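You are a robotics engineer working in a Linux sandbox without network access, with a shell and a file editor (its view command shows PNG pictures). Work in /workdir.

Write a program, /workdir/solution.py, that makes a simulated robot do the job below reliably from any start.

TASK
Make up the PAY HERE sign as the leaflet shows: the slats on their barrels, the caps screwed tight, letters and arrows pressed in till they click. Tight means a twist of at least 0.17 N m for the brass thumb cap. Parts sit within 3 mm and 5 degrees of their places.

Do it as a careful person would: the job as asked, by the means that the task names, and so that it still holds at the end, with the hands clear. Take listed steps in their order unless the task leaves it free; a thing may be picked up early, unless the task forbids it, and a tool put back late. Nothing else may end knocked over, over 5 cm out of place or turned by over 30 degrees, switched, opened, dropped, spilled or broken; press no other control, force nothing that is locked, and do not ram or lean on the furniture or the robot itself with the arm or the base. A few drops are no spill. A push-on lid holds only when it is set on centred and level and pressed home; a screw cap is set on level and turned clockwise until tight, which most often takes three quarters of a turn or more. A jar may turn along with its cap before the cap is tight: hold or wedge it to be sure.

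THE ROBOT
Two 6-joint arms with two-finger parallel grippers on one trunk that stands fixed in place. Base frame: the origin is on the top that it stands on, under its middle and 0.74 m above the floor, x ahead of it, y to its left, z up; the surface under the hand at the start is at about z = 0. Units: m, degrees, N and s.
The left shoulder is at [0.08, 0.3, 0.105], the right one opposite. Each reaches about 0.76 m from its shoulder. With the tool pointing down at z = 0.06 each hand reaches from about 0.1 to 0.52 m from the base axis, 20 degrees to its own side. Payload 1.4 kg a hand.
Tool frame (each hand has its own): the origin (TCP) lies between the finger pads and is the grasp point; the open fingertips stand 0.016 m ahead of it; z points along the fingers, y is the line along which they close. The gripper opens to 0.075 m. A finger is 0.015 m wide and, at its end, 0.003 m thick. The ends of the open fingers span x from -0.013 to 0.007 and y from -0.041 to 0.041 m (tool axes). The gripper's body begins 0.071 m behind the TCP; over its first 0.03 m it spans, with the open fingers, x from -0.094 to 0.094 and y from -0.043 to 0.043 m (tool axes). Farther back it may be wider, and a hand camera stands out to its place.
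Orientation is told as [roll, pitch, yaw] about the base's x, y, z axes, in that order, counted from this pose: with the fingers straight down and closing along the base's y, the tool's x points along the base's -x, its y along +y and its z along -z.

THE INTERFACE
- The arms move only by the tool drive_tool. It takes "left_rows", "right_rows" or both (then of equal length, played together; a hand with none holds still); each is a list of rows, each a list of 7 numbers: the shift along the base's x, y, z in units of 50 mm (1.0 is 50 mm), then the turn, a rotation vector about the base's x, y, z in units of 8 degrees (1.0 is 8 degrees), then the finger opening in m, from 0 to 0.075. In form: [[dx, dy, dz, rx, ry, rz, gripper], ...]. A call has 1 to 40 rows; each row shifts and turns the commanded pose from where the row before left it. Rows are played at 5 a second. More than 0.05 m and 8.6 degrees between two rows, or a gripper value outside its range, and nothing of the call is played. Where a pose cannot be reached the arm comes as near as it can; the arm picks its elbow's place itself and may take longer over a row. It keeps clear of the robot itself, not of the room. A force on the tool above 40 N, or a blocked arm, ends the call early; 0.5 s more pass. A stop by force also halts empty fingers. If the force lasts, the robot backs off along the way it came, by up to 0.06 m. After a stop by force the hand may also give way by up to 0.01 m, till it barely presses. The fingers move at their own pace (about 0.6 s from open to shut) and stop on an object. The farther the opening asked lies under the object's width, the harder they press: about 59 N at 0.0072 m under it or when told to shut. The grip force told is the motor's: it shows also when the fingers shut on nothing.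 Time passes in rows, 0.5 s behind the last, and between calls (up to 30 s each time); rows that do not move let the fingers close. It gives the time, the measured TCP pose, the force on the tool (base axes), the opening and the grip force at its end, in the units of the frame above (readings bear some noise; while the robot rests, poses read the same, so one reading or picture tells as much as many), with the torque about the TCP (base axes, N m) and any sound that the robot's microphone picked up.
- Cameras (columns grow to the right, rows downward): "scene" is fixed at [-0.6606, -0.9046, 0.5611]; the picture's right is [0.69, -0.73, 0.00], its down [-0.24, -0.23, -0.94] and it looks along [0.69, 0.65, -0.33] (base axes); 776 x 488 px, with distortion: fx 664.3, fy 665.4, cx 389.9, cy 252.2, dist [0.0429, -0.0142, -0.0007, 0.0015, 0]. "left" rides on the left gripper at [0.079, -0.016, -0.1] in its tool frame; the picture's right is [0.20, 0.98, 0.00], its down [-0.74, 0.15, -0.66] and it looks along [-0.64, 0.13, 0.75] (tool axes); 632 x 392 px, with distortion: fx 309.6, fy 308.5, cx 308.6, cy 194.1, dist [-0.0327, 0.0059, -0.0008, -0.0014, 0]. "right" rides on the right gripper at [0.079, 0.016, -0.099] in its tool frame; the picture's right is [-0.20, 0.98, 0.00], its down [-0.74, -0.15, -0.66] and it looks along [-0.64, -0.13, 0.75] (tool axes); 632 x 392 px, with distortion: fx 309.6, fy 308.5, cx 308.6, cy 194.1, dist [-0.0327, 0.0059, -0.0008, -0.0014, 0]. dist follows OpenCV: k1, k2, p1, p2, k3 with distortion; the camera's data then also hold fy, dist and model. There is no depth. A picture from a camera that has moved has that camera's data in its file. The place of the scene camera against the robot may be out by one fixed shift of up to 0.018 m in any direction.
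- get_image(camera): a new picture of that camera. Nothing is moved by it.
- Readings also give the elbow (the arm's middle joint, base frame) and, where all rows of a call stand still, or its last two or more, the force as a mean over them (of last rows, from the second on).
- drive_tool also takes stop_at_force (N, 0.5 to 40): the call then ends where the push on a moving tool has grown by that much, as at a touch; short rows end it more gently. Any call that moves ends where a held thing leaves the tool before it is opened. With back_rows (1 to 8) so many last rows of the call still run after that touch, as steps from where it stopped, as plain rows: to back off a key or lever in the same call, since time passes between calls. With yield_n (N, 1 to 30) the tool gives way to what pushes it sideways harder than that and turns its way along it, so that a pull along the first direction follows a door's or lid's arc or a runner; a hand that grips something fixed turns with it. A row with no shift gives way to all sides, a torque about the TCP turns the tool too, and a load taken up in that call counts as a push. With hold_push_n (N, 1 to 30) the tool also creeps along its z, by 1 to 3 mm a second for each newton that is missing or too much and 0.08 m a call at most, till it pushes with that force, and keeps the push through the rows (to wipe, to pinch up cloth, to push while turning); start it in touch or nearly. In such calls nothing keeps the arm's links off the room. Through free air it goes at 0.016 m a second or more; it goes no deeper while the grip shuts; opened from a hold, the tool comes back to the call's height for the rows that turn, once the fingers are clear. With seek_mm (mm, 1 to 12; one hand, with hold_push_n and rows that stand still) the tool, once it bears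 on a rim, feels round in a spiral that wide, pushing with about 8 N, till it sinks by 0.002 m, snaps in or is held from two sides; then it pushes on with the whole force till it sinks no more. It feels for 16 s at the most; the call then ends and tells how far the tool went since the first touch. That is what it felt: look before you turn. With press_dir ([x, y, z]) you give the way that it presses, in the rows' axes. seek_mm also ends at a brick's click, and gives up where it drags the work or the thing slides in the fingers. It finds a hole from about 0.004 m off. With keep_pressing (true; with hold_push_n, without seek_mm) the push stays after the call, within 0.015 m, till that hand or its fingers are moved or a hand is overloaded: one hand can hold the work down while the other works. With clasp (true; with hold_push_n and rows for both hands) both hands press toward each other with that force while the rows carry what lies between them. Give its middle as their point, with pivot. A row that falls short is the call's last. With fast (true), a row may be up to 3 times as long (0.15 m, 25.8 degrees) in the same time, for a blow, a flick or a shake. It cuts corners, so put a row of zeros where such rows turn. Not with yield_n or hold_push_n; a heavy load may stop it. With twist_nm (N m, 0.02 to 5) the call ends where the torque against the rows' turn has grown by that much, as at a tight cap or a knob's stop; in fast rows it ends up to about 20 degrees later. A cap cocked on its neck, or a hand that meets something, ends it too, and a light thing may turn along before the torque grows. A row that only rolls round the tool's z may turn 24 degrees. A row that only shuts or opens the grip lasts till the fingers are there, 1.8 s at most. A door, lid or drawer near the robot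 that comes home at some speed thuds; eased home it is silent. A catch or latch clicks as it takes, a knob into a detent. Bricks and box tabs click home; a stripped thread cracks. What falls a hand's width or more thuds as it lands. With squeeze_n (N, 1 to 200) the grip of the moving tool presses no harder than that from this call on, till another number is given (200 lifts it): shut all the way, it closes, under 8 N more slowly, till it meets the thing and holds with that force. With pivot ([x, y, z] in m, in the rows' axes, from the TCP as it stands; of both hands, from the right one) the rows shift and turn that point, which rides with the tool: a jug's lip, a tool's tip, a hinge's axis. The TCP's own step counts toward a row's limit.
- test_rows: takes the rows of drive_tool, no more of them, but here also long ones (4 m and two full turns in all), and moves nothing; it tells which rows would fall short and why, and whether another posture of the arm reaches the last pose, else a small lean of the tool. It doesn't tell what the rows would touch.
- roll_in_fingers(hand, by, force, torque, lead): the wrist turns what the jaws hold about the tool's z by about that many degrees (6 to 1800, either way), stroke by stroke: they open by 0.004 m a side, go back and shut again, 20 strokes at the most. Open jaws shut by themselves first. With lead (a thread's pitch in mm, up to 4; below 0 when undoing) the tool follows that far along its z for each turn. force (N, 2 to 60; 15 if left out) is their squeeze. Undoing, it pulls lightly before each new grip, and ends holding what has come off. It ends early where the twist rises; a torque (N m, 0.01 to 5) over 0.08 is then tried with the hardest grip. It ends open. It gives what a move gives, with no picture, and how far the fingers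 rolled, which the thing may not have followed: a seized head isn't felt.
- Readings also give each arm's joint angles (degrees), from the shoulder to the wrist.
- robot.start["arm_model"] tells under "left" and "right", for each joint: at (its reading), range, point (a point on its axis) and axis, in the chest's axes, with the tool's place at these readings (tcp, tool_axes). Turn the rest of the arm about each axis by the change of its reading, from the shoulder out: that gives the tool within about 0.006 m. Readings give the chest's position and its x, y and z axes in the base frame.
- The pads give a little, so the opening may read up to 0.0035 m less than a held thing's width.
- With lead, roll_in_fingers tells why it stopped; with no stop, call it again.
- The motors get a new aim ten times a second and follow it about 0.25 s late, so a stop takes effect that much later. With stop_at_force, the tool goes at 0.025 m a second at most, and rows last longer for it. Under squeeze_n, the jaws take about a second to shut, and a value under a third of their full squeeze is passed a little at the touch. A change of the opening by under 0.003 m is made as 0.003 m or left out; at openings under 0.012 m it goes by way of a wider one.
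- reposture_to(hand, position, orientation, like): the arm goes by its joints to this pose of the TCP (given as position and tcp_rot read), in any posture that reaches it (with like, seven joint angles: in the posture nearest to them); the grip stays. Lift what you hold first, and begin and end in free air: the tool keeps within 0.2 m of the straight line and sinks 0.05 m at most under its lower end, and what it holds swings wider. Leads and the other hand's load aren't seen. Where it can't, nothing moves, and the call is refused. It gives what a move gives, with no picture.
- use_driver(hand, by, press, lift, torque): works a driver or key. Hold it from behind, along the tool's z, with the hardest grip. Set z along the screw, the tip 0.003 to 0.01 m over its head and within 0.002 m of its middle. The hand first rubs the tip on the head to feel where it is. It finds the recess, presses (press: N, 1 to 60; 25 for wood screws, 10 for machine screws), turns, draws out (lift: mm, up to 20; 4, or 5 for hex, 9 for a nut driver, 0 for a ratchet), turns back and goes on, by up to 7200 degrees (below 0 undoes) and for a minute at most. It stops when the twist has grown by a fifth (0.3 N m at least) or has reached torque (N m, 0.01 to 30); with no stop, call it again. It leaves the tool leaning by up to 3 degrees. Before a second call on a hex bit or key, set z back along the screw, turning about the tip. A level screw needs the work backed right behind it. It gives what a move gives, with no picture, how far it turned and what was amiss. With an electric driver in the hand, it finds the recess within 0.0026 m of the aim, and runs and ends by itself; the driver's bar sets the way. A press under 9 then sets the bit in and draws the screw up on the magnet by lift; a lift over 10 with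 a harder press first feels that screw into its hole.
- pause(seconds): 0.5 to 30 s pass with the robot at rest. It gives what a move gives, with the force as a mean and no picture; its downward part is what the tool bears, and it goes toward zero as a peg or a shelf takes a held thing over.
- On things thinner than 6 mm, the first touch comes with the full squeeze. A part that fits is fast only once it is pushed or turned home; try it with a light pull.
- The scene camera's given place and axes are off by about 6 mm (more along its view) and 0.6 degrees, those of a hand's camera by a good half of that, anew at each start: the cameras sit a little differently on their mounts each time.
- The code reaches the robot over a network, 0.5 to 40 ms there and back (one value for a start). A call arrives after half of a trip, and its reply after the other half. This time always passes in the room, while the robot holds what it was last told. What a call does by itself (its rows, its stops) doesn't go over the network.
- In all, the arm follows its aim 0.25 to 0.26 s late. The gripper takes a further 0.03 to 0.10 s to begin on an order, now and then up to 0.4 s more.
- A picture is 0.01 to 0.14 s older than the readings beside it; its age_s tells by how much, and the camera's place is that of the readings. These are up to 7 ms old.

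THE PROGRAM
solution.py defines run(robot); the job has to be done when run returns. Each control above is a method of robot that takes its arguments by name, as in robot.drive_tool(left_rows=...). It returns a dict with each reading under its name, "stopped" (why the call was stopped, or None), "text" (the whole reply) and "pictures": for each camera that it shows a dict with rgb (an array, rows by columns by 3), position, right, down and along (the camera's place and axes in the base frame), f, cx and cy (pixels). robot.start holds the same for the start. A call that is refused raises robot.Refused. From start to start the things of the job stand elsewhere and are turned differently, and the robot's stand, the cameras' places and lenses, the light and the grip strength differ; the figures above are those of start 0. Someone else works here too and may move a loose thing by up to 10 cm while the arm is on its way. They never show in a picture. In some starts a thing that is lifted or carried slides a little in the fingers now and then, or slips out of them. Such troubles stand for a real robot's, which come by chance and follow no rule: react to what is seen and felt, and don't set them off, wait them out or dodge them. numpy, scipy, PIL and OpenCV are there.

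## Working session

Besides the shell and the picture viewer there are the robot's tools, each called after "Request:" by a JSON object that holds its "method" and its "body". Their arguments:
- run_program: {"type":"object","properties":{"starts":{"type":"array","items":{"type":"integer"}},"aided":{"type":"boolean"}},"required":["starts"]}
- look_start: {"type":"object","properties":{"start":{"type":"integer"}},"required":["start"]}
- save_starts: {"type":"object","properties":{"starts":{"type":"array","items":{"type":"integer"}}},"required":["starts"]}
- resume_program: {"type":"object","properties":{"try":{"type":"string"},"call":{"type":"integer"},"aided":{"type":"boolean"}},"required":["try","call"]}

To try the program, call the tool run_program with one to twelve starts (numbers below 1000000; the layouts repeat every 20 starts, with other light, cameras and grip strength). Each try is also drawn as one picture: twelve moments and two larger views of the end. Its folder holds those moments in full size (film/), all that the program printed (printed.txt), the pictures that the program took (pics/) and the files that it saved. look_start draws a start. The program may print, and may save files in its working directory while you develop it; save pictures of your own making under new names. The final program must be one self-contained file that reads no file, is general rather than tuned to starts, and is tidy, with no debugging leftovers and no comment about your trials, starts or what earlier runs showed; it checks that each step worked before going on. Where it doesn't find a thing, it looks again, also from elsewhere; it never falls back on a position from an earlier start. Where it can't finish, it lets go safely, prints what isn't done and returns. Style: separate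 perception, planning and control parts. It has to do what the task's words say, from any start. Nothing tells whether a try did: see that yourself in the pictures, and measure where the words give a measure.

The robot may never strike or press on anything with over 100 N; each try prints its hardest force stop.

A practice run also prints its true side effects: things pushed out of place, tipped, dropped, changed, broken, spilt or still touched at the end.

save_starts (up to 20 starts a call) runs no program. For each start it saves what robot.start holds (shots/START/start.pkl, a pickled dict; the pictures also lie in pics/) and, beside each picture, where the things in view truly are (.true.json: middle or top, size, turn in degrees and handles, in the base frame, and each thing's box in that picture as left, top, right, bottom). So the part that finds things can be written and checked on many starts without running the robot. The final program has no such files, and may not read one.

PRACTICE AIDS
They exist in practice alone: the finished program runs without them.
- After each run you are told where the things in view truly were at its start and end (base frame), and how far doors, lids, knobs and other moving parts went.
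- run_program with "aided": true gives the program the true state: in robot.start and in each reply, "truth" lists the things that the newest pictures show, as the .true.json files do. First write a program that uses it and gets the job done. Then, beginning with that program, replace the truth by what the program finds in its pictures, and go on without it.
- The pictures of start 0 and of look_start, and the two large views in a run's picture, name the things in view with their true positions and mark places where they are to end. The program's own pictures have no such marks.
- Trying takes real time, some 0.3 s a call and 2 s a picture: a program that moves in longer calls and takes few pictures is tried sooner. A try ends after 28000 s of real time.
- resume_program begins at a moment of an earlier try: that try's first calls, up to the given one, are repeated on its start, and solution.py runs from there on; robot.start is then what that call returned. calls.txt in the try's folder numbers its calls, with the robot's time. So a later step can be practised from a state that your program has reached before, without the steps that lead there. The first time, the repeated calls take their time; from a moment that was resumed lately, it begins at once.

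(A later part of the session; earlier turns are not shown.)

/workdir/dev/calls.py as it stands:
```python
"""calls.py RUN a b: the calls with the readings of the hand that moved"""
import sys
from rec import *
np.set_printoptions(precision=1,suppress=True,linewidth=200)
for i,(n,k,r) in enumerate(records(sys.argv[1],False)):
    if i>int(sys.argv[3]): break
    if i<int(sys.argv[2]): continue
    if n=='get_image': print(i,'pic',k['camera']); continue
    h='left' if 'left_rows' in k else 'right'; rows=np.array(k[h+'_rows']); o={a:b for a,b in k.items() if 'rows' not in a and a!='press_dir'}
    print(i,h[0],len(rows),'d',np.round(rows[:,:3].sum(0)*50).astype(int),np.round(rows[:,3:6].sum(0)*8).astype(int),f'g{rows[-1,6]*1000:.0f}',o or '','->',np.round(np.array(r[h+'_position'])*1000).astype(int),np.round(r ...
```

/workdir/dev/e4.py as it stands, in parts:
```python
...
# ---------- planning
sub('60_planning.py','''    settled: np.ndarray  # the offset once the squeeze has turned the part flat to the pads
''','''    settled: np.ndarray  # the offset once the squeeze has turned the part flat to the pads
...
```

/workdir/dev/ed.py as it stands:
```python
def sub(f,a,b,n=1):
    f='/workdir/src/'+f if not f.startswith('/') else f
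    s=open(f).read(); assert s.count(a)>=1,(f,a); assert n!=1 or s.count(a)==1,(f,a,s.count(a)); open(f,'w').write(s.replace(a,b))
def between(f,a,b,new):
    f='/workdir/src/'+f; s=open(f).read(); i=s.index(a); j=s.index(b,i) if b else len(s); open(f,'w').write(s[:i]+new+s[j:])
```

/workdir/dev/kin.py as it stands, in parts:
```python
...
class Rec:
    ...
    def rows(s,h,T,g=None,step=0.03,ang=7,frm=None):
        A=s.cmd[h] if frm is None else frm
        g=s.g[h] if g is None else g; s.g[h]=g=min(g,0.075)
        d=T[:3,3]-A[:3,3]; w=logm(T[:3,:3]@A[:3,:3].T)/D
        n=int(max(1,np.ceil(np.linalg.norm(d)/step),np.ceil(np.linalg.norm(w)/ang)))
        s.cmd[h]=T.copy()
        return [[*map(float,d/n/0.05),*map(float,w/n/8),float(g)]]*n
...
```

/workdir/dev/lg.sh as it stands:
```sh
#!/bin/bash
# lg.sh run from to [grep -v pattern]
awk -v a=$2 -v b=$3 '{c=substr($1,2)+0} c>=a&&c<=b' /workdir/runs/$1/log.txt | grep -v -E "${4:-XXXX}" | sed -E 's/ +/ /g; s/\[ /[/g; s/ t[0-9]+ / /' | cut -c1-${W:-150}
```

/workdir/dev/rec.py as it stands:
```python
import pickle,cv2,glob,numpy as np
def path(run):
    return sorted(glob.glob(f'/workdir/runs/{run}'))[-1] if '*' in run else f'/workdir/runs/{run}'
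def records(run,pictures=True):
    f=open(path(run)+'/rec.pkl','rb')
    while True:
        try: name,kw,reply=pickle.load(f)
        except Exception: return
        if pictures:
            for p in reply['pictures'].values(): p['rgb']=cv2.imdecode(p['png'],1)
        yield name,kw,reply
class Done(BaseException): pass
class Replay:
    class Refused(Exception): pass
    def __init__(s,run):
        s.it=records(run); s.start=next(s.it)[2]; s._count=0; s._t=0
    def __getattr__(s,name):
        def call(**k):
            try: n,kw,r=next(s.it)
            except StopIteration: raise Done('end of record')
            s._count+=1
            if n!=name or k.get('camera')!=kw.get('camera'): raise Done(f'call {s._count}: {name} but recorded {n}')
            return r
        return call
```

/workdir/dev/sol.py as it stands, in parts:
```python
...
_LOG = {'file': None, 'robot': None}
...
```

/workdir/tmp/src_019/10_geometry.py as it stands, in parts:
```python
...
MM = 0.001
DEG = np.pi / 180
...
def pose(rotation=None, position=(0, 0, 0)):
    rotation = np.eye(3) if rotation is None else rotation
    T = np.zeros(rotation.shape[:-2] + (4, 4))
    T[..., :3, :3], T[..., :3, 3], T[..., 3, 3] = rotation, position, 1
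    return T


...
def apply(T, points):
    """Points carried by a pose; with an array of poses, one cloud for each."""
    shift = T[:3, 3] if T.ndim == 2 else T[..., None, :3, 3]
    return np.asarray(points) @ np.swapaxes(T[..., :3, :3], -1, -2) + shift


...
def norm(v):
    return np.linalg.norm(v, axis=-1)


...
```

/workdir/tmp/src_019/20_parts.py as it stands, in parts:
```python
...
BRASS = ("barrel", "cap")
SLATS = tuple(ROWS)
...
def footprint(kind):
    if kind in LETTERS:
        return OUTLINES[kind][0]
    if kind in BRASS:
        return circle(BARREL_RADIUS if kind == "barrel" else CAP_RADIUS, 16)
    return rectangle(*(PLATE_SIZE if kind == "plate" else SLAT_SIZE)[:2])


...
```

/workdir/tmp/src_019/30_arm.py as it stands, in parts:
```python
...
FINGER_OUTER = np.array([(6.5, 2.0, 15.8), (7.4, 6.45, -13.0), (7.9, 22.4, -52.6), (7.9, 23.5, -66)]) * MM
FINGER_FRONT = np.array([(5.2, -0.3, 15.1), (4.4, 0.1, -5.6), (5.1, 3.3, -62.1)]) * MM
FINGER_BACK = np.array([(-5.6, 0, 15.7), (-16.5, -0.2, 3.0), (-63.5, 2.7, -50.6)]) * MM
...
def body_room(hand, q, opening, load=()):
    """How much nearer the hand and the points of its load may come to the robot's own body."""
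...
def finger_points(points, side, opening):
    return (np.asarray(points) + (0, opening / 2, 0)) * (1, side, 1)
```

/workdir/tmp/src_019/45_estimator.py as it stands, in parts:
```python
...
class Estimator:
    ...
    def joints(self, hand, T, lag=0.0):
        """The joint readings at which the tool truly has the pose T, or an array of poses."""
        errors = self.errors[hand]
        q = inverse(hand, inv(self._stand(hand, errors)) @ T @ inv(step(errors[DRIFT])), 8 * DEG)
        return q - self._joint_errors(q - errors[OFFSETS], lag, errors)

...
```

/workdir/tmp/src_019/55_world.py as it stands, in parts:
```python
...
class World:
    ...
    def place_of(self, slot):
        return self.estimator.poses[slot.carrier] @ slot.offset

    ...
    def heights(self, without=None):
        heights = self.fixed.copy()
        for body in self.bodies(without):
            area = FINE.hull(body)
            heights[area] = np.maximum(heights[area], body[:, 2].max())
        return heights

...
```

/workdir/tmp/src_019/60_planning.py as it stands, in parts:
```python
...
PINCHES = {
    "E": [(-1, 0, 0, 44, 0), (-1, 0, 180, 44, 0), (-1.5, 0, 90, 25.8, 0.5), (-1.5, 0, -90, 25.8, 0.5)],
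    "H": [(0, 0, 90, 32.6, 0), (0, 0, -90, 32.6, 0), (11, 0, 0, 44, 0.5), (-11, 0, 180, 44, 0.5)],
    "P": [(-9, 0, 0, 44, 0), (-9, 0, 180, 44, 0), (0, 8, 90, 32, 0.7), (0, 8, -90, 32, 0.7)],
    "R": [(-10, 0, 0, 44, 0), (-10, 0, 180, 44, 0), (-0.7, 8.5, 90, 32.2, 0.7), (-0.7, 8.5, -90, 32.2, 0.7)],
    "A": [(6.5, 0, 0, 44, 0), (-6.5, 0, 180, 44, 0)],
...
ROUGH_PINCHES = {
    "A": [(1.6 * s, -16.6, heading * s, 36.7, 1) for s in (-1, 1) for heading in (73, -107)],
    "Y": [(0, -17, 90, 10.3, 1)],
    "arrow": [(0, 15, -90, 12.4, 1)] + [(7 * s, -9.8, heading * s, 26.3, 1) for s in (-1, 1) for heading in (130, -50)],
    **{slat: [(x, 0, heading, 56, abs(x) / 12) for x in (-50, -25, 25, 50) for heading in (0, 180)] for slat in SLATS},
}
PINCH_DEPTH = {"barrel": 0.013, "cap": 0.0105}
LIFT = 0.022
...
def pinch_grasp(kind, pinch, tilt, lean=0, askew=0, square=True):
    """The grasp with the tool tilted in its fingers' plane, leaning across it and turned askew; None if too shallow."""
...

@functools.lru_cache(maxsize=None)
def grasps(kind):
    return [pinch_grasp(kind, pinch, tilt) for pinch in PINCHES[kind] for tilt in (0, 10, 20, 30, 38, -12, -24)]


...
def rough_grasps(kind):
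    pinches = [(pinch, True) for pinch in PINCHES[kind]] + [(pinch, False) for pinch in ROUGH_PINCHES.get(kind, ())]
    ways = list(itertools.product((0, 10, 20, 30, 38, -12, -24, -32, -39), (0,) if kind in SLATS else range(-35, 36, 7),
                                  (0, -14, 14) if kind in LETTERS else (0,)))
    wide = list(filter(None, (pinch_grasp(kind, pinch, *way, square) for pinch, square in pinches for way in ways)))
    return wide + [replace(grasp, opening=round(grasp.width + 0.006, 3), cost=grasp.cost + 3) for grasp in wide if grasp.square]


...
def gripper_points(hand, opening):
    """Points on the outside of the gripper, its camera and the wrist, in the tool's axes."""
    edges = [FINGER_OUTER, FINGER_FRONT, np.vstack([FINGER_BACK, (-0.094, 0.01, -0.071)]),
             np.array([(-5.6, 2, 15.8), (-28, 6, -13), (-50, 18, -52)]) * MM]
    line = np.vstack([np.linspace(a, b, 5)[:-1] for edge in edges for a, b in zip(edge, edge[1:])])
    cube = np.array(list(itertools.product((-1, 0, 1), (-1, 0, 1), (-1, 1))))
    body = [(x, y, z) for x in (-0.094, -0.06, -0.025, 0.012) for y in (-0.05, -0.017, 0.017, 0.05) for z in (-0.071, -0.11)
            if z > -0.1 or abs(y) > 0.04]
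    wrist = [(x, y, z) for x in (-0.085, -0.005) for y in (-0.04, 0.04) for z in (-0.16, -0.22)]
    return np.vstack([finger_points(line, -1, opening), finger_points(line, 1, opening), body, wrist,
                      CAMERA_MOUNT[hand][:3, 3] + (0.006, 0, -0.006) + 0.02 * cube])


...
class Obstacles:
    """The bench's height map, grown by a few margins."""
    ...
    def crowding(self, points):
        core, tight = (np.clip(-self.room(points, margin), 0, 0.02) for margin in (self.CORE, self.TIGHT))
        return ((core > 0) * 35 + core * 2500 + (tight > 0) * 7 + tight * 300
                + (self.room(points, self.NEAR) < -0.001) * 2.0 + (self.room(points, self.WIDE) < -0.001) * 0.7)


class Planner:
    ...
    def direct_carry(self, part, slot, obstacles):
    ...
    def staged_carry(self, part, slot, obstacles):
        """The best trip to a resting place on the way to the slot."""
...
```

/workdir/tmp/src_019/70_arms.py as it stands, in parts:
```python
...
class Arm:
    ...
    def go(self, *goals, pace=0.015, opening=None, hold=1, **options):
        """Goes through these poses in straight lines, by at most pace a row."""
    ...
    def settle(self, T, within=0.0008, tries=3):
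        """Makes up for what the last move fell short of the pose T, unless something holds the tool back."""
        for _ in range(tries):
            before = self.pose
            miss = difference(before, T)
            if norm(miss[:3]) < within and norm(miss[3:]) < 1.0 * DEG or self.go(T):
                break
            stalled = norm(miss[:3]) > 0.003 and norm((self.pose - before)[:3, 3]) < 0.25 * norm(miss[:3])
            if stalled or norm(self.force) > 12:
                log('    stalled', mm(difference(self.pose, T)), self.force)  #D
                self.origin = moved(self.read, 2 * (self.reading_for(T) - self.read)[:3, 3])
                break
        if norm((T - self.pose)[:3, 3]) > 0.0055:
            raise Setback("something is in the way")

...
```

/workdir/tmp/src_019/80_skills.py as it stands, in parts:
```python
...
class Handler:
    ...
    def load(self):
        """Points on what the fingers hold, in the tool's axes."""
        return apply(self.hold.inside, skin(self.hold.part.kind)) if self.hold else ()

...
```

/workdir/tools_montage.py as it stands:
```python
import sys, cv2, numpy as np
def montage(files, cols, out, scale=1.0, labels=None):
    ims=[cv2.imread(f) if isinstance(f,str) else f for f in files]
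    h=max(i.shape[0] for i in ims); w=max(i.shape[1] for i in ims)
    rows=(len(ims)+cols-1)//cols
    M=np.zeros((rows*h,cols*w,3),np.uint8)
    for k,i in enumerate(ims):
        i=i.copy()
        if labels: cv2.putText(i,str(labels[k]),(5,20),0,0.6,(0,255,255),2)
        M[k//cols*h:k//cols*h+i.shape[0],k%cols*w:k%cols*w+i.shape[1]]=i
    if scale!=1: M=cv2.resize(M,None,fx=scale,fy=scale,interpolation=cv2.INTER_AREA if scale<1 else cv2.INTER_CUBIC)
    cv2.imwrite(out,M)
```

```bash
cd /workdir/dev; grep -n "def in_fingers" -A48 ../src/*.py | cut -d- -f3- ; cat > t32.py <<'E'
"""best way to take each small part in each layout"""
from util import *
import pickle,sol,time
sol._LOG['file']=open('/dev/null','w')
for n in eval(sys.argv[1]):
    w=pickle.load(open(f'../tmp/w{n}.pkl','rb')); pl=Planner(w); line=''; t0=time.time()
    extra={9:None}
    for k,step in enumerate(w.steps):
        for slot in step:
            if slot.kind in SLATS: w.estimator.poses[slot.kind]=w.place_of(slot)
        if k>=3:
          for part in list(w.loose):
            slots=[s for s in step if s.kind==part.kind]
            if not slots: continue
            ob=Obstacles(w.heights(without=part)); c=min((pl.direct_carry(part,s,ob) for s in slots),key=lambda c:c.cost)
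            if c.cost>9: c=min(c,pl.staged_carry(part,slots[0],ob),key=lambda c:c.cost)
            if c.grasp is None: line+=f' | {part.kind} NONE'; continue
            T=part.pose@c.grasp.offset; P=apply(T,gripper_points(c.hand,c.grasp.opening)); cr=ob.crowding(P)
            br=body_room(c.hand,w.estimator.joints(c.hand,T),c.grasp.opening)
            if cr>2.8 or c.cost>17 or br<0.003: line+=f' | {part.kind} {np.round(part.pose[:2,3]*1000)} cost {c.cost:.0f} crowd {cr:.1f} body {br*1000:.0f} w {c.grasp.width*1000:.0f}/{c.grasp.opening*1000:.0f} tilt {c.grasp.tilt/DEG:.0f} lean {np.arcsin(T[2,1])/DEG:.0f}'+' final'*c.final
        for slot in step:
            slot.done=k<3
            if slot.kind in BRASS: w.loose=[p for p in w.loose if p.kind!=slot.kind]
    print(n,f'{time.time()-t0:.0f}s',line,flush=True)
E
(python3 t32.py "range(0,10)" > ../tmp/t32a.txt &) ; python3 t32.py "range(10,20)" > ../tmp/t32b.txt; sleep 20; cat ../tmp/t32a.txt ../tmp/t32b.txt
```

```text
../src/50_finding.py:358:def in_fingers(view, kind, last, anchor, firm=True):
    """How a held part sits in the tool's axes, and whether it has slid from the pose anchor; None if it is not seen."""
    edges_from, cover, camera = functools.partial(outline_edges, kind), view.cover(grow=2), inv(view.mount)

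    def fit_from(start, prior, sigma):
        lever = adjoint(inv(prior) @ PAD_MIDDLE) * np.r_[sigma[:3] * MM, sigma[3:] * DEG]
        return fit_edges(view, edges_from, camera @ start, lever @ lever.T, cover, (6, 4, 3, 2, 1.5), camera @ prior)

    def merit(fit):
        return fit.found - 0.003 * fit.strain if fit and fit.found > 0.5 else -1

    loose = np.array([3, 0.4, 3, 0.6, 6, 0.8] if firm else [3, 1.5, 3, 6, 6, 6])
    steady = fit_from(last, anchor, np.array([1, 0.4, 0.6, 0.6, 1.5 if kind in SLATS + LEANING else 0.7, 0.8]) if firm else loose)
    slid = None
    if merit(steady) < 0.88:
        swings = np.linspace(-1, 1, 13) * (9 if kind in SLATS else 24) * DEG
        slides = np.array([pose(ry(swing), (x * MM, 0, z * MM)) for x in range(-9, 10) for swing in swings for z in range(-6, 7, 2)])
        start = inv(camera) @ best_match(view, edges_from, camera @ PAD_MIDDLE @ slides @ inv(PAD_MIDDLE) @ last, cover)[0]
        slid = fit_from(start, blend(start, last, 0.3), loose)
    log('    in_fingers', kind, *[f and (round(f.found, 2), round(f.strain)) for f in (steady, slid)], slid and mm(difference(PAD_MIDDLE, view.mount @ slid.X @ inv(last) @ PAD_MIDDLE)))  #D
    if merit(slid) > max(merit(steady) + 0.15, 0.6):
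        return view.mount @ slid.X, True
    return (view.mount @ steady.X, False) if merit(steady) > 0.3 else None


0 8s 
1 5s  | P [533. 655.] cost 18 crowd 0.0 body 121 w 32/44 tilt -12 lean -13
2 14s  | arrow [126. 379.] cost 19 crowd 0.0 body 8 w 26/43 tilt -24 lean 1 | arrow [447. 700.] cost 17 crowd 0.7 body 121 w 26/38 tilt 0 lean 15
3 4s 
4 3s  | R [ 19. 432.] cost 5 crowd 0.0 body 3 w 44/58 tilt 0 lean -0 final
5 11s 
6 5s 
7 4s  | P [541. 578.] cost 17 crowd 0.0 body 121 w 44/58 tilt 30 lean 0
8 13s  | E [629. 240.] cost 19 crowd 0.7 body 121 w 26/43 tilt 30 lean -1
9 5s 
10 3s  | H [150. 252.] cost 6 crowd 0.7 body 1 w 44/58 tilt 0 lean -0 final
11 8s 
12 7s  | A [349. 763.] cost 19 crowd 0.0 body 121 w 44/58 tilt 38 lean -5
13 6s 
14 9s  | P [548. 601.] cost 17 crowd 0.0 body 121 w 32/46 tilt 30 lean 0
15 11s  | A [589. 481.] cost 24 crowd 2.7 body 121 w 37/49 tilt 30 lean -1
16 10s  | E [108. 173.] cost 12 crowd 0.0 body -1 w 44/58 tilt 10 lean -0 final
17 7s  | Y [610. 427.] cost 18 crowd 0.7 body 121 w 44/59 tilt 20 lean -1
18 10s  | A [602. 422.] cost 26 crowd 0.7 body 121 w 37/52 tilt 38 lean -0
19 11s  | H [131. 378.] cost 9 crowd 0.7 body -2 w 33/47 tilt 0 lean -1 final
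```

```bash
cd /workdir/dev; cat ed.py; cat > e1.py <<'E'
from ed import *
sub('60_planning.py','''PINCH_DEPTH = {''','''# The free ends of the letters' strokes, which take little room to pinch: x, y (mm), outward direction (degrees), width (mm).
STROKE_ENDS = {
    "A": [(13.3, -20.5, -73.5, 10.3), (-13.3, -20.5, -106.5, 10.3)],
    "Y": [(11.2, 18.7, 61, 9.8), (-11.2, 18.7, 119, 9.8)],
    "H": [(11.1 * s, 17 * t, 90 * t, 10.4) for s in (-1, 1) for t in (-1, 1)],
    "P": [(-10.8, -17, -90, 10.4)],
}
PINCH_DEPTH = {''')
sub('60_planning.py','''@functools.lru_cache(maxsize=None)
def rough_grasps(kind):
    pinches = [(pinch, True) for pinch in PINCHES[kind]] + [(pinch, False) for pinch in ROUGH_PINCHES.get(kind, ())]
''','''def goes_round(kind, grasp):
    """Whether the open fingers find room beside the part."""
    points, outline = apply(grasp.offset, gripper_points("left", grasp.opening)) / MM, np.float32(footprint(kind) / MM)
    return all(cv2.pointPolygonTest(outline, (x, y), True) < -1 for x, y, _ in points[points[:, 2] < 1.5])


@functools.lru_cache(maxsize=None)
def rough_grasps(kind):
    pinches = [(pinch, True) for pinch in PINCHES[kind]] + [(pinch, False) for pinch in ROUGH_PINCHES.get(kind, ())]
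''')
sub('60_planning.py','''    return wide + [replace(grasp, opening=round(grasp.width + 0.006, 3), cost=grasp.cost + 3) for grasp in wide if grasp.square]
''','''    narrow = [replace(grasp, opening=round(grasp.width + 0.006, 3), cost=grasp.cost + 3) for grasp in wide if grasp.square]
    ends = [pinch_grasp(kind, (x, y, outward + back, width, 3), tilt, lean, square=False) for x, y, outward, width in STROKE_ENDS.get(kind, ())
            for back in (0, 180) for tilt, lean, askew in ways if abs(lean) < 25 and not askew]
    ends = [replace(grasp, opening=round(grasp.width + 0.009, 3)) for grasp in ends if grasp]
    return wide + narrow + [grasp for grasp in ends if goes_round(kind, grasp)]
''')
sub('60_planning.py','''    edges = [FINGER_OUTER, FINGER_FRONT, np.vstack([FINGER_BACK, (-0.094, 0.01, -0.071)]),
             np.array([(-5.6, 2, 15.8), (-28, 6, -13), (-50, 18, -52)]) * MM]
''','''    flank = np.linspace(FINGER_OUTER[:3], np.array([(-5.6, 2, 15.8), (-28, 6, -13), (-50, 18, -52)]) * MM, 5)[1:]
    edges = [FINGER_OUTER, FINGER_FRONT, np.vstack([FINGER_BACK, (-0.094, 0.01, -0.071)]), *flank]
''')
E
python3 e1.py; cd ..; python3 build.py; cd dev; python3 - <<'E'
from util import *
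import time
for k in 'AYHP':
    t=time.time(); G=[g for g in rough_grasps(k) if g.cost>=3 and g.width<0.011 and not g.square and abs(g.opening-g.width-0.009)<0.0006]
    print(k,len(rough_grasps(k)),len(G),f'{time.time()-t:.1f}s',Counter((round(np.arctan2(-g.settled[1,0],-g.settled[0,0])/DEG),round(g.tilt/DEG)) for g in G))
E
(python3 t32.py "range(0,10)" > ../tmp/t32a.txt &) ; python3 t32.py "range(10,20)" > ../tmp/t32b.txt; sleep 15; cat ../tmp/t32a.txt ../tmp/t32b.txt | grep '|'
```

```text
def sub(f,a,b,n=1):
    f='/workdir/src/'+f if not f.startswith('/') else f
    s=open(f).read(); assert s.count(a)>=1,(f,a); assert n!=1 or s.count(a)==1,(f,a,s.count(a)); open(f,'w').write(s.replace(a,b))
def between(f,a,b,new):
    f='/workdir/src/'+f; s=open(f).read(); i=s.index(a); j=s.index(b,i) if b else len(s); open(f,'w').write(s[:i]+new+s[j:])
A 962 134 0.2s Counter({(-74, 0): 7, (-74, -12): 7, (-74, -32): 7, (-74, -39): 7, (106, 20): 7, (106, 30): 7, (106, 38): 7, (-106, 0): 7, (-106, -12): 7, (-106, -32): 7, (-106, -39): 7, (74, 20): 7, (74, 30): 7, (74, 38): 7, (-74, 10): 6, (-106, 10): 6, (-74, 20): 5, (-74, -24): 5, (-106, 20): 5, (-106, -24): 5, (-74, 30): 2, (-106, 30): 2})
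Y 1009 118 0.2s Counter({(61, -12): 7, (61, -24): 7, (61, -32): 7, (61, -39): 7, (-119, 30): 7, (-119, 38): 7, (119, -12): 7, (119, -24): 7, (119, -32): 7, (119, -39): 7, (-61, 30): 7, (-61, 38): 7, (61, 0): 5, (119, 0): 5, (61, 10): 4, (-119, 20): 4, (119, 10): 4, (-61, 20): 4, (61, 20): 2, (-119, 10): 2, (119, 20): 2, (-61, 10): 2})
H 924 272 0.2s Counter({(-90, 20): 22, (90, 20): 22, (-90, 30): 20, (90, 30): 20, (-90, 10): 18, (-90, 38): 18, (90, 10): 18, (90, 38): 18, (-90, -32): 14, (-90, -39): 14, (90, -32): 14, (90, -39): 14, (-90, 0): 12, (90, 0): 12, (-90, -24): 10, (90, -24): 10, (-90, -12): 8, (90, -12): 8})
P 756 72 0.1s Counter({(-90, 0): 7, (-90, 10): 7, (-90, -32): 7, (-90, -39): 7, (90, 20): 7, (90, 30): 7, (90, 38): 7, (-90, 20): 5, (-90, -12): 5, (-90, -24): 5, (-90, 30): 4, (90, 10): 4})
1 5s  | P [533. 655.] cost 18 crowd 0.0 body 121 w 32/44 tilt -12 lean -13
2 17s  | arrow [126. 379.] cost 19 crowd 0.0 body 8 w 26/43 tilt -24 lean 1 | arrow [447. 700.] cost 17 crowd 0.7 body 121 w 26/38 tilt 0 lean 15
4 4s  | R [ 19. 432.] cost 5 crowd 0.0 body 3 w 44/58 tilt 0 lean -0 final
7 5s  | P [541. 578.] cost 17 crowd 0.0 body 121 w 44/58 tilt 30 lean 0
8 17s  | E [629. 240.] cost 20 crowd 2.7 body 121 w 26/40 tilt 30 lean -1
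10 4s  | H [150. 252.] cost 6 crowd 0.7 body 1 w 44/58 tilt 0 lean -0 final
12 8s  | A [349. 763.] cost 19 crowd 0.0 body 121 w 44/58 tilt 38 lean -5
14 10s  | P [548. 601.] cost 17 crowd 0.0 body 121 w 32/46 tilt 30 lean 0
15 13s  | A [589. 481.] cost 19 crowd 0.0 body 121 w 10/19 tilt 30 lean -15
16 13s  | E [108. 173.] cost 12 crowd 0.0 body -1 w 44/58 tilt 10 lean -0 final
17 8s  | Y [610. 427.] cost 18 crowd 0.7 body 121 w 44/59 tilt 20 lean -1
18 12s  | A [602. 422.] cost 26 crowd 0.7 body 121 w 37/52 tilt 38 lean -0
19 14s  | H [131. 378.] cost 9 crowd 0.7 body -2 w 33/47 tilt 0 lean -1 final
```

```bash
cd /workdir/dev; cat > e1.py <<'E'
from ed import *
between('60_planning.py','def goes_round','@functools.lru_cache(maxsize=None)\ndef rough_grasps','''def goes_round(kind, grasp):
    """Whether the open fingertips find room beside the part."""
    line = np.vstack([np.linspace(*edge[:2], 12) for edge in (FINGER_OUTER, FINGER_FRONT, FINGER_BACK)])
    points = apply(grasp.offset, np.vstack([finger_points(line, side, grasp.opening) for side in (-1, 1)])) / MM
    return all(cv2.pointPolygonTest(np.float32(footprint(kind) / MM), (x, y), True) < -1 for x, y, z in points if z < 1)


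''')
E
python3 e1.py; cd ..; python3 build.py; cd dev; python3 - <<'E'
from util import *
import time
for k in 'AYHP':
    t=time.time(); G=[g for g in rough_grasps(k) if g.cost>=3 and g.width<0.011 and not g.square and abs(g.opening-g.width-0.009)<0.0006]
    print(k,len(rough_grasps(k)),len(G),f'{time.time()-t:.1f}s',sorted(Counter((round(np.arctan2(-g.settled[1,0],-g.settled[0,0])/DEG),round(g.tilt/DEG)) for g in G).items())[:12])
for s in range(30,40):
    prev=None; out=[]; al=[]
    for i,(n,k,r) in enumerate(records(f'019_start{s}',False)):
        if n=='drive_tool':
            h='left' if 'left_rows' in k else 'right'; rows=np.array(k[h+'_rows'])
            if prev is not None and len(rows)==2 and len(k)==1 and abs(rows[0,6]-prev[1])<1e-6:
                d=rows[:,:3].sum(0)*0.05; wk=d@prev[0]; al.append(wk)
                if wk<-0.03: out.append((i,round(wk,3),round(norm(d)*1000)))
            prev=(np.array(r[h+'_ft_force']),rows[-1,6])
        else: prev=None
    print(s,len(al),np.percentile(al,[2,10,50])*1000,out)
E
```

```text
A 952 124 0.3s [((-106, -39), 7), ((-106, -32), 7), ((-106, -24), 7), ((-106, -12), 5), ((-106, 0), 5), ((-106, 10), 6), ((-106, 20), 4), ((-74, -39), 7), ((-74, -32), 7), ((-74, -24), 7), ((-74, -12), 5), ((-74, 0), 5)]
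Y 1013 122 0.2s [((-119, 10), 3), ((-119, 20), 6), ((-119, 30), 7), ((-119, 38), 7), ((-61, 10), 3), ((-61, 20), 6), ((-61, 30), 7), ((-61, 38), 7), ((61, -39), 7), ((61, -32), 7), ((61, -24), 7), ((61, -12), 7)]
H 916 264 0.3s [((-90, -39), 12), ((-90, -32), 12), ((-90, -24), 12), ((-90, -12), 10), ((-90, 0), 8), ((-90, 10), 18), ((-90, 20), 24), ((-90, 30), 22), ((-90, 38), 14), ((90, -39), 12), ((90, -32), 12), ((90, -24), 12)]
P 750 66 0.2s [((-90, -39), 7), ((-90, -32), 7), ((-90, -24), 7), ((-90, -12), 5), ((-90, 0), 5), ((-90, 10), 5), ((-90, 20), 4), ((-90, 30), 2), ((90, 10), 3), ((90, 20), 7), ((90, 30), 7), ((90, 38), 7)]
30 222 [-4.77 -1.95  0.13] []
31 161 [-6.12 -2.3  -0.24] []
32 196 [-6.17 -2.44 -0.13] []
33 173 [-8.44 -2.69 -0.16] []
34 194 [-4.8  -2.    0.05] []
35 207 [-8.33 -1.94 -0.11] [(938, np.float64(-0.056), 11)]
36 244 [-6.17 -2.3  -0.17] [(149, np.float64(-0.078), 20), (1161, np.float64(-0.054), 11)]
37 210 [-7.75 -2.55 -0.02] [(769, np.float64(-0.034), 10), (783, np.float64(-0.035), 8)]
38 168 [-9.19 -2.13 -0.19] [(723, np.float64(-0.04), 10), (724, np.float64(-0.039), 8)]
39 198 [-7.26 -2.68  0.06] []
```

```bash
cd /workdir/dev; W=190 ./lg.sh 019_start36 138 160 'track|near|measured' | head -20; python3 calls.py 019_start36 146 151 | cut -c1-260
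```

```text
c144 at grasp [-0.3 -0.7 -0.2 0.1 -0.2 0.1] F [-1. 1. -0.1]
c145 gripped 18.20 of 20.00 [-0.1 -0.3 0.1 0. -0.1 0. ] F [-0.7 0.6 0.1]
c147 in_fingers barrel (0.88, 5) (0.9, 5) [0.3 -0.5 -0.3 -0.7 -0.3 -0.3]
c147 feel barrel [0.1 -0.5 -0.1 -0.7 -0.3 -0.3] w 18.20
c150 in_fingers barrel (0.92, 2) None None
c150 feel barrel [-0. -0. 0.1 0.4 0.2 0.2] w 17.90
c150 hover [6. -9. 23.1 -0.1 -0.2 -0.1]
c154 in_fingers barrel (0.94, 6) None None
c154 feel barrel [0.3 0. -0.5 -0. -0. -0. ] w 17.90
c154 hover [0.4 0.1 1.7 0.3 0.1 0.1]
c155 height [-0.1 0.6 38.7 0.3 0.2 0. ] [38.7] F [-0.6 -0.3 -0.4]
c156 height [0.1 0.2 34.1 -0.1 -0.1 -0.2] [34.1] F [0.4 -0.5 -0.7]
c157 height [0.3 0.5 27.4 2.1 -1. -0. ] [27.4] F [-0.4 2.8 8.6]
c160 height [-0.4 0.2 1. 0.1 0.1 -0.2] [1.] F [-0.8 -0.8 -0.5]
146 r 4 d [ 0  0 22] [0 0 0] g0  -> [ 464 -498   38] [  -4   10 -136] w18.2 gf59 F [ 0  0 -2]  
147 pic right
148 r 40 d [-98 551  68] [-28  -5 292] g0  -> [366  49 106] [  2  12 157] w17.9 gf59 F [-4 -8 -3]  
149 r 2 d [-12  16   1] [-1  0  7] g0  -> [353  66 108] [  3  12 165] w17.9 gf59 F [1 1 0]  
150 pic right
151 r 6 d [  5   9 -23] [0 0 0] g0  -> [358  76  85] [  3  12 165] w17.9 gf59 F [0 0 0]  
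```

```bash
cd /workdir/dev; cat > e1.py <<'E'
from ed import *
sub('70_arms.py','''            if norm(miss[:3]) < within and norm(miss[3:]) < 1.0 * DEG or self.go(T):
''','''            held_back = self.force @ (T - before)[:3, 3] < -0.035   # N m, such as 5 N over 7 mm
            if held_back or norm(miss[:3]) < within and norm(miss[3:]) < 1.0 * DEG or self.go(T):
''')
E
python3 e1.py; cd ..; cat src/10_geometry.py src/30_arm.py src/45_estimator.py
```

```text
import contextlib
import copy
import functools
import itertools
from collections import Counter
from dataclasses import dataclass, replace

import cv2
import numpy as np
from scipy.spatial import ConvexHull, cKDTree
from scipy.spatial.transform import Rotation

# =====================================================================
# Geometry
# =====================================================================

MM = 0.001
DEG = np.pi / 180
DOWN = np.diag([-1.0, 1.0, -1.0])   # tool axes with the fingers straight down


def about(axis, angle):
    """The rotation about the x, y or z axis (0, 1 or 2), for an angle or an array of them."""
    i, j = (axis + 1) % 3, (axis + 2) % 3
    R = np.zeros(np.shape(angle) + (3, 3))
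    R[..., axis, axis] = 1
    R[..., i, i] = R[..., j, j] = np.cos(angle)
    R[..., j, i] = np.sin(angle)
    R[..., i, j] = -R[..., j, i]
    return R


rx, ry, rz = (functools.partial(about, axis) for axis in range(3))


def pose(rotation=None, position=(0, 0, 0)):
    rotation = np.eye(3) if rotation is None else rotation
    T = np.zeros(rotation.shape[:-2] + (4, 4))
    T[..., :3, :3], T[..., :3, 3], T[..., 3, 3] = rotation, position, 1
    return T


def flat(x, y, z, yaw=0.0):
    return pose(rz(yaw), (x, y, z))


def inv(T):
    return pose(T[:3, :3].T, -T[:3, :3].T @ T[:3, 3])


def apply(T, points):
    """Points carried by a pose; with an array of poses, one cloud for each."""
    shift = T[:3, 3] if T.ndim == 2 else T[..., None, :3, 3]
    return np.asarray(points) @ np.swapaxes(T[..., :3, :3], -1, -2) + shift


def moved(T, shift):
    return pose(T[..., :3, :3], T[..., :3, 3] + shift)


def raised(T, height):
    """The pose T, or an array of them, lifted by a height or an array of heights."""
    return pose(T[..., :3, :3] + np.zeros(np.shape(height) + (1, 1)), T[..., :3, 3] + np.multiply.outer(height, (0, 0, 1)))


def turn(vector):
    return cv2.Rodrigues(np.asarray(vector, float))[0]


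def turn_vector(rotation):
    return Rotation.from_matrix(rotation).as_rotvec()


def step(v):
    """The pose change for a 6-vector of shift and rotation."""
    return pose(turn(v[3:]), v[:3])


def difference(A, B):
    """The 6-vector that leads from pose A to pose B, in A's axes."""
    T = inv(A) @ B
    return np.r_[T[:3, 3], turn_vector(T[:3, :3])]


def blend(A, B, share):
    return A @ step(difference(A, B) * share)


def skew(v):
    return np.array([[0, -v[2], v[1]], [v[2], 0, -v[0]], [-v[1], v[0], 0]])


def adjoint(T):
    """Carries a small pose change from T's own axes to those T is given in."""
    A = np.zeros((6, 6))
    A[:3, :3] = A[3:, 3:] = T[:3, :3]
    A[:3, 3:] = skew(T[:3, 3]) @ T[:3, :3]
    return A


def norm(v):
    return np.linalg.norm(v, axis=-1)


def wrap(angle):
    return (angle + np.pi) % (2 * np.pi) - np.pi


def yaw_of(T):
    return np.arctan2(T[1, 0] - T[0, 1], T[0, 0] + T[1, 1])


def tilt_of(T):
    return np.arccos(np.clip(T[2, 2], -1, 1))


def angle_between(A, B):
    return float(norm(difference(A, B)[3:]))


def gap(A, B):
    """The level distance between two poses."""
    return float(np.hypot(*(A[:2, 3] - B[:2, 3])))


def to_line(points, start, end):
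    """The distance of points from a stretch of line."""
    way, offset = np.subtract(end, start), points - start
    share = np.clip(np.sum(offset * way, axis=-1) / np.sum(way * way, axis=-1), 0, 1)
    return norm(offset - share[..., None] * way)


def to_box(points, middle, half):
    """The distance of points from an upright box; negative inside."""
    beyond = np.abs(points - middle) - half
    return norm(np.maximum(beyond, 0)) + np.minimum(beyond.max(axis=-1), 0)


def spread(shift, height, tilt, yaw):
    """Standard deviations of a pose, from millimetres and degrees."""
    return np.array([shift * MM, shift * MM, height * MM, tilt * DEG, tilt * DEG, yaw * DEG])


def circle(radius, count, centre=(0, 0)):
    a = np.arange(count) * 2 * np.pi / count
    return np.c_[np.cos(a), np.sin(a)] * radius + centre


def rectangle(length, width):
    return np.array([(-1, -1), (1, -1), (1, 1), (-1, 1)]) * (length / 2, width / 2)


def at_height(points, z):
    return np.c_[points, np.full(len(points), z)]


# =====================================================================
# The robot's model
# =====================================================================

SIDE = {"left": 1, "right": -1}
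HANDS = tuple(SIDE)
OTHER = {"left": "right", "right": "left"}
BASE = {hand: np.array([0.06, 0.3 * side, 0.105]) for hand, side in SIDE.items()}
SHOULDER_OUT, UPPER_ARM, FOREARM, WRIST_LINK, ELBOW_BEND = 0.02, 0.26403, 0.25225, 0.074, 13.76 * DEG
TOOL = pose(np.array([[0, 0, 1], [0, 1, 0], [-1, 0, 0]]), (0.1663, 0, -0.044))
JOINT_LOW = np.array([-145, -88, 12, -88, -88, -118]) * DEG
JOINT_HIGH = np.array([145, 118, 175, 88, 88, 118]) * DEG
MAX_OPENING = 0.075
FINGERTIP, FINGER_CORNER = 0.016, 0.0055   # along the tool's z and x
CAMERA_MOUNT = {
    hand: pose(Rotation.from_matrix(np.array([[0.2030 * s, 0.9792, 0], [-0.7387, 0.1531 * s, -0.6564],
                                              [-0.6427, 0.1333 * s, 0.7544]]).T).as_matrix(),
               (0.079, -0.0164 * s, -0.099))
    for hand, s in SIDE.items()}

# The edges of the finger on the +y side, from its tip up, with y counted from its pad.
FINGER_OUTER = np.array([(6.5, 2.0, 15.8), (7.4, 6.45, -13.0), (7.9, 22.4, -52.6), (7.9, 23.5, -66)]) * MM
FINGER_FRONT = np.array([(5.2, -0.3, 15.1), (4.4, 0.1, -5.6), (5.1, 3.3, -62.1)]) * MM
FINGER_BACK = np.array([(-5.6, 0, 15.7), (-16.5, -0.2, 3.0), (-63.5, 2.7, -50.6)]) * MM


def joint_frames(hand, q):
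    """The frames of the six joints and, last, the tool's; q may be an array of readings."""
    q = np.moveaxis(q, -1, 0)
    links = (pose(rz(q[0]), BASE[hand]), pose(ry(q[1] - np.pi / 2), (SHOULDER_OUT, 0, 0)),
             pose(ry(q[2] - ELBOW_BEND), (UPPER_ARM, 0, 0)), pose(ry(q[3] + ELBOW_BEND), (FOREARM, 0, 0)),
             pose(rz(q[4]), (WRIST_LINK, 0, 0)), pose(rx(q[5])), TOOL)
    return list(itertools.accumulate(links, np.matmul))


def forward(hand, q):
    return joint_frames(hand, q)[-1]


def inverse(hand, T, least_bend=0.0):
    """The joint angles for a tool pose or an array of them; for one that is too far, the elbow keeps its least bend."""
    flange = T @ inv(TOOL)
    x, y, z = np.moveaxis(flange[..., :3, 3] - BASE[hand], -1, 0)
    swing = np.arctan2(y, x)
    c, s = np.cos(swing)[..., None], np.sin(swing)[..., None]
    out, across = c * flange[..., 0, :3] + s * flange[..., 1, :3], c * flange[..., 1, :3] - s * flange[..., 0, :3]
    sway = np.arcsin(np.clip(across[..., 0], -1, 1))
    pitch = np.arctan2(-flange[..., 2, 0], out[..., 0])
    roll = np.arctan2(-across[..., 2], across[..., 1])
    r, z = np.hypot(x, y) - SHOULDER_OUT - WRIST_LINK * np.cos(pitch), z + WRIST_LINK * np.sin(pitch)
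    cosine = np.clip((r * r + z * z - UPPER_ARM ** 2 - FOREARM ** 2) / (2 * UPPER_ARM * FOREARM), -1, np.cos(least_bend))
    elbow = np.arccos(cosine)
    rise = np.arctan2(z, r) + np.arctan2(FOREARM * np.sin(elbow), UPPER_ARM + FOREARM * cosine)
    return np.stack([swing, np.pi / 2 - rise, elbow + ELBOW_BEND, pitch + rise - elbow - ELBOW_BEND, sway, roll], -1)


def body_room(hand, q, opening, load=()):
    """How much nearer the hand and the points of its load may come to the robot's own body."""
    frames = joint_frames(hand, q)
    y = opening / 2
    balls = np.array([(0, side * (y + 0.003), -0.002, 0) for side in (-1, 1)]
                     + [(-0.042, side * (y + 0.006), -0.03, 0) for side in (-1, 1)]
                     + [(x, side * 0.046, -0.065, 0) for x in (-0.088, -0.04, 0.007) for side in (-1, 0, 1)]
                     + [(0.075, -0.018 * SIDE[hand], -0.144, 0.019), (-0.044, 0, -0.166, 0.035)]
                     + [(*point, -0.004) for point in load])
    points = np.concatenate([apply(frames[-1], balls[:, :3]), frames[3][..., None, :3, 3]], axis=-2)
    shoulder, elbow = (frame[..., None, :3, 3] for frame in frames[1:3])
    other = BASE[OTHER[hand]]
    room = [to_box(points, base * (1, 1, 0), (0.012, 0.087, 0.046)) - 0.033 for base in BASE.values()]
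    room += [norm(points - shoulder - (0, 0, 0.021)) - 0.048, to_line(points, shoulder, elbow) - 0.055,
             to_line(points, other, other + (0, 0, UPPER_ARM)) - 0.063,
             to_line(points, (-0.003, 0, 0.05), (-0.217, 0, 0.55)) - 0.053, to_box(points, 0, (0.053, 0.053, 0.062))]
    return np.min(np.min(room, axis=0) - np.r_[balls[:, 3], 0.076], axis=-1)


def finger_points(points, side, opening):
    return (np.asarray(points) + (0, opening / 2, 0)) * (1, side, 1)


# =====================================================================
# Perception: where the hands, the plate and the slats truly are
#
# The readings come from the motors and are off by some degrees. A Kalman
# filter learns each arm's errors from pictures of the plate and the slats.
# =====================================================================

OFFSETS, PLAY, SAG, MOUNT, STAND, DRIFT = slice(0, 6), 6, slice(7, 10), slice(10, 16), slice(16, 22), slice(22, 28)
ARM_SPREAD = np.r_[np.array([0.6, 0.7, 0.5, 2.5, 1.5, 2.2, 0.06, 0.2, 0.1, 0.3]) * DEG, spread(1.8, 3.6, 0.35, 0.35),
                   np.array([10, 3, 2.5]) * MM, np.array([0.4, 1.0, 0.1]) * DEG, spread(0.5, 0.5, 0.15, 0.15)]
USUAL_PLAY = 0.12 * DEG
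LANDMARKS = ("plate",) + SLATS


class Estimator:
    def __init__(self):
        size = len(ARM_SPREAD)
        self.errors = {hand: np.zeros(size) for hand in HANDS}
        self.poses = {}
        self.place = {hand: slice(i * size, (i + 1) * size) for i, hand in enumerate(HANDS)}
        self.place.update({name: slice(2 * size + 6 * i, 2 * size + 6 * i + 6) for i, name in enumerate(LANDMARKS)})
        self.P = np.diag(np.r_[ARM_SPREAD, ARM_SPREAD, np.zeros(6 * len(LANDMARKS))] ** 2)
        self.last_q = {}

    @staticmethod
    def _joint_errors(q, lag, errors):
        result = np.zeros(q.shape) + errors[OFFSETS]
        result[..., 0] -= (USUAL_PLAY + errors[PLAY]) * lag
        result[..., 1:4] += errors[SAG] * (np.sin(np.cumsum(q[..., 1:4], axis=-1) - (0, ELBOW_BEND, 0)) - (0, 1, 0))
        return result

    @staticmethod
    def _stand(hand, errors):
        return pose(None, BASE[hand]) @ step(errors[STAND]) @ pose(None, -BASE[hand])

    def tool(self, hand, q, lag, errors=None):
        """The true pose of the tool at the joint readings q."""
        errors = self.errors[hand] if errors is None else errors
        return self._stand(hand, errors) @ forward(hand, q + self._joint_errors(q, lag, errors)) @ step(errors[DRIFT])

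    def joints(self, hand, T, lag=0.0):
        """The joint readings at which the tool truly has the pose T, or an array of poses."""
        errors = self.errors[hand]
        q = inverse(hand, inv(self._stand(hand, errors)) @ T @ inv(step(errors[DRIFT])), 8 * DEG)
        return q - self._joint_errors(q - errors[OFFSETS], lag, errors)

    def limits(self, hand):
        """The least and the greatest joint readings; a joint that reads too little meets its stop sooner."""
        offsets = self.errors[hand][OFFSETS]
        return np.maximum(JOINT_LOW, JOINT_LOW + 1 * DEG - offsets), np.minimum(JOINT_HIGH, JOINT_HIGH - 1 * DEG - offsets)

    def mount(self, hand, errors=None):
        return CAMERA_MOUNT[hand] @ step((self.errors[hand] if errors is None else errors)[MOUNT])

    def camera(self, view, errors=None):
        return self.tool(view.hand, view.q, view.lag, errors) @ self.mount(view.hand, errors)

    def refresh(self, view):
        view.camera, view.mount = self.camera(view), self.mount(view.hand)

    def admit(self, view):
        """Takes up a new picture: what the model leaves unexplained fades with the way gone."""
        way = norm(view.q - self.last_q.get(view.hand, view.q))
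        self.last_q[view.hand] = view.q
        kept = 0.85 * np.exp(-way / (25 * DEG))
        drift = np.arange(len(self.P))[self.place[view.hand]][DRIFT]
        self.errors[view.hand][DRIFT] *= kept
        self.P[drift] *= kept
        self.P[:, drift] *= kept
        self.P[drift, drift] += (1 - kept ** 2) * ARM_SPREAD[DRIFT] ** 2
        self.refresh(view)

    def put(self, name, T, sigma):
        """Sets a landmark anew."""
        self.poses[name] = T
        self.P[self.place[name]] = self.P[:, self.place[name]] = 0
        self.loosen([name], sigma)

    def loosen(self, names, sigma):
        """Allows for these landmarks having moved, all as one."""
        share = np.zeros((len(self.P), 6))
        for name in names:
            share[self.place[name]] = adjoint(inv(self.poses[name]) @ self.poses[names[0]]) * sigma
        self.P += share @ share.T

    def unsettle(self, hand, sigma):
        """Allows for the hand being further off than the model of its errors explains."""
        drift = np.arange(len(self.P))[self.place[hand]][DRIFT]
        self.P[drift, drift] += sigma ** 2

    def _predict(self, view, name):
        """A landmark's pose in the camera (the fingers', for name None) and its derivative by the state."""
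        H = np.zeros((6, len(self.P)))
        arm = H[:, self.place[view.hand]]
        if name is None:
            X = inv(self.mount(view.hand))
            arm[:, MOUNT] = -adjoint(inv(X))
            return X, H
        camera = self.camera(view)
        X = inv(camera) @ self.poses[name]
        for k, nudge in enumerate(np.eye(len(ARM_SPREAD)) * 1e-6):
            D = inv(camera) @ self.camera(view, self.errors[view.hand] + nudge)
            arm[:, k] = np.array([*D[:3, 3], D[2, 1], D[0, 2], D[1, 0]]) / 1e-6
        H = -adjoint(inv(X)) @ H
        H[:, self.place[name]] = np.eye(6)
        return X, H

    def expect(self, view, name):
        """The expected pose in the camera, with its covariance."""
        X, H = self._predict(view, name)
        return X, H @ self.P @ H.T + np.eye(6) * 1e-10

    def surprise(self, view, name, fit):
        X, covariance = self.expect(view, name)
        miss = fit.weight @ difference(fit.X, X) + fit.misfit
        return float(miss @ np.linalg.solve(fit.weight @ covariance @ fit.weight.T + np.eye(6), miss))

    def observe(self, view, name, fit):
        taken = np.zeros(len(self.P))
        for _ in range(2):
            X, H = self._predict(view, name)
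            H = fit.weight @ H
            gain = self.P @ H.T @ np.linalg.inv(H @ self.P @ H.T + np.eye(6))
            change = gain @ (H @ taken - fit.weight @ difference(fit.X, X) - fit.misfit) - taken
            taken += change
            for hand in HANDS:
                self.errors[hand] += change[self.place[hand]]
            for mark in self.poses:
                self.poses[mark] = self.poses[mark] @ step(change[self.place[mark]])
        rest = np.eye(len(self.P)) - gain @ H
        self.P = rest @ self.P @ rest.T + gain @ gain.T
        self.refresh(view)
```

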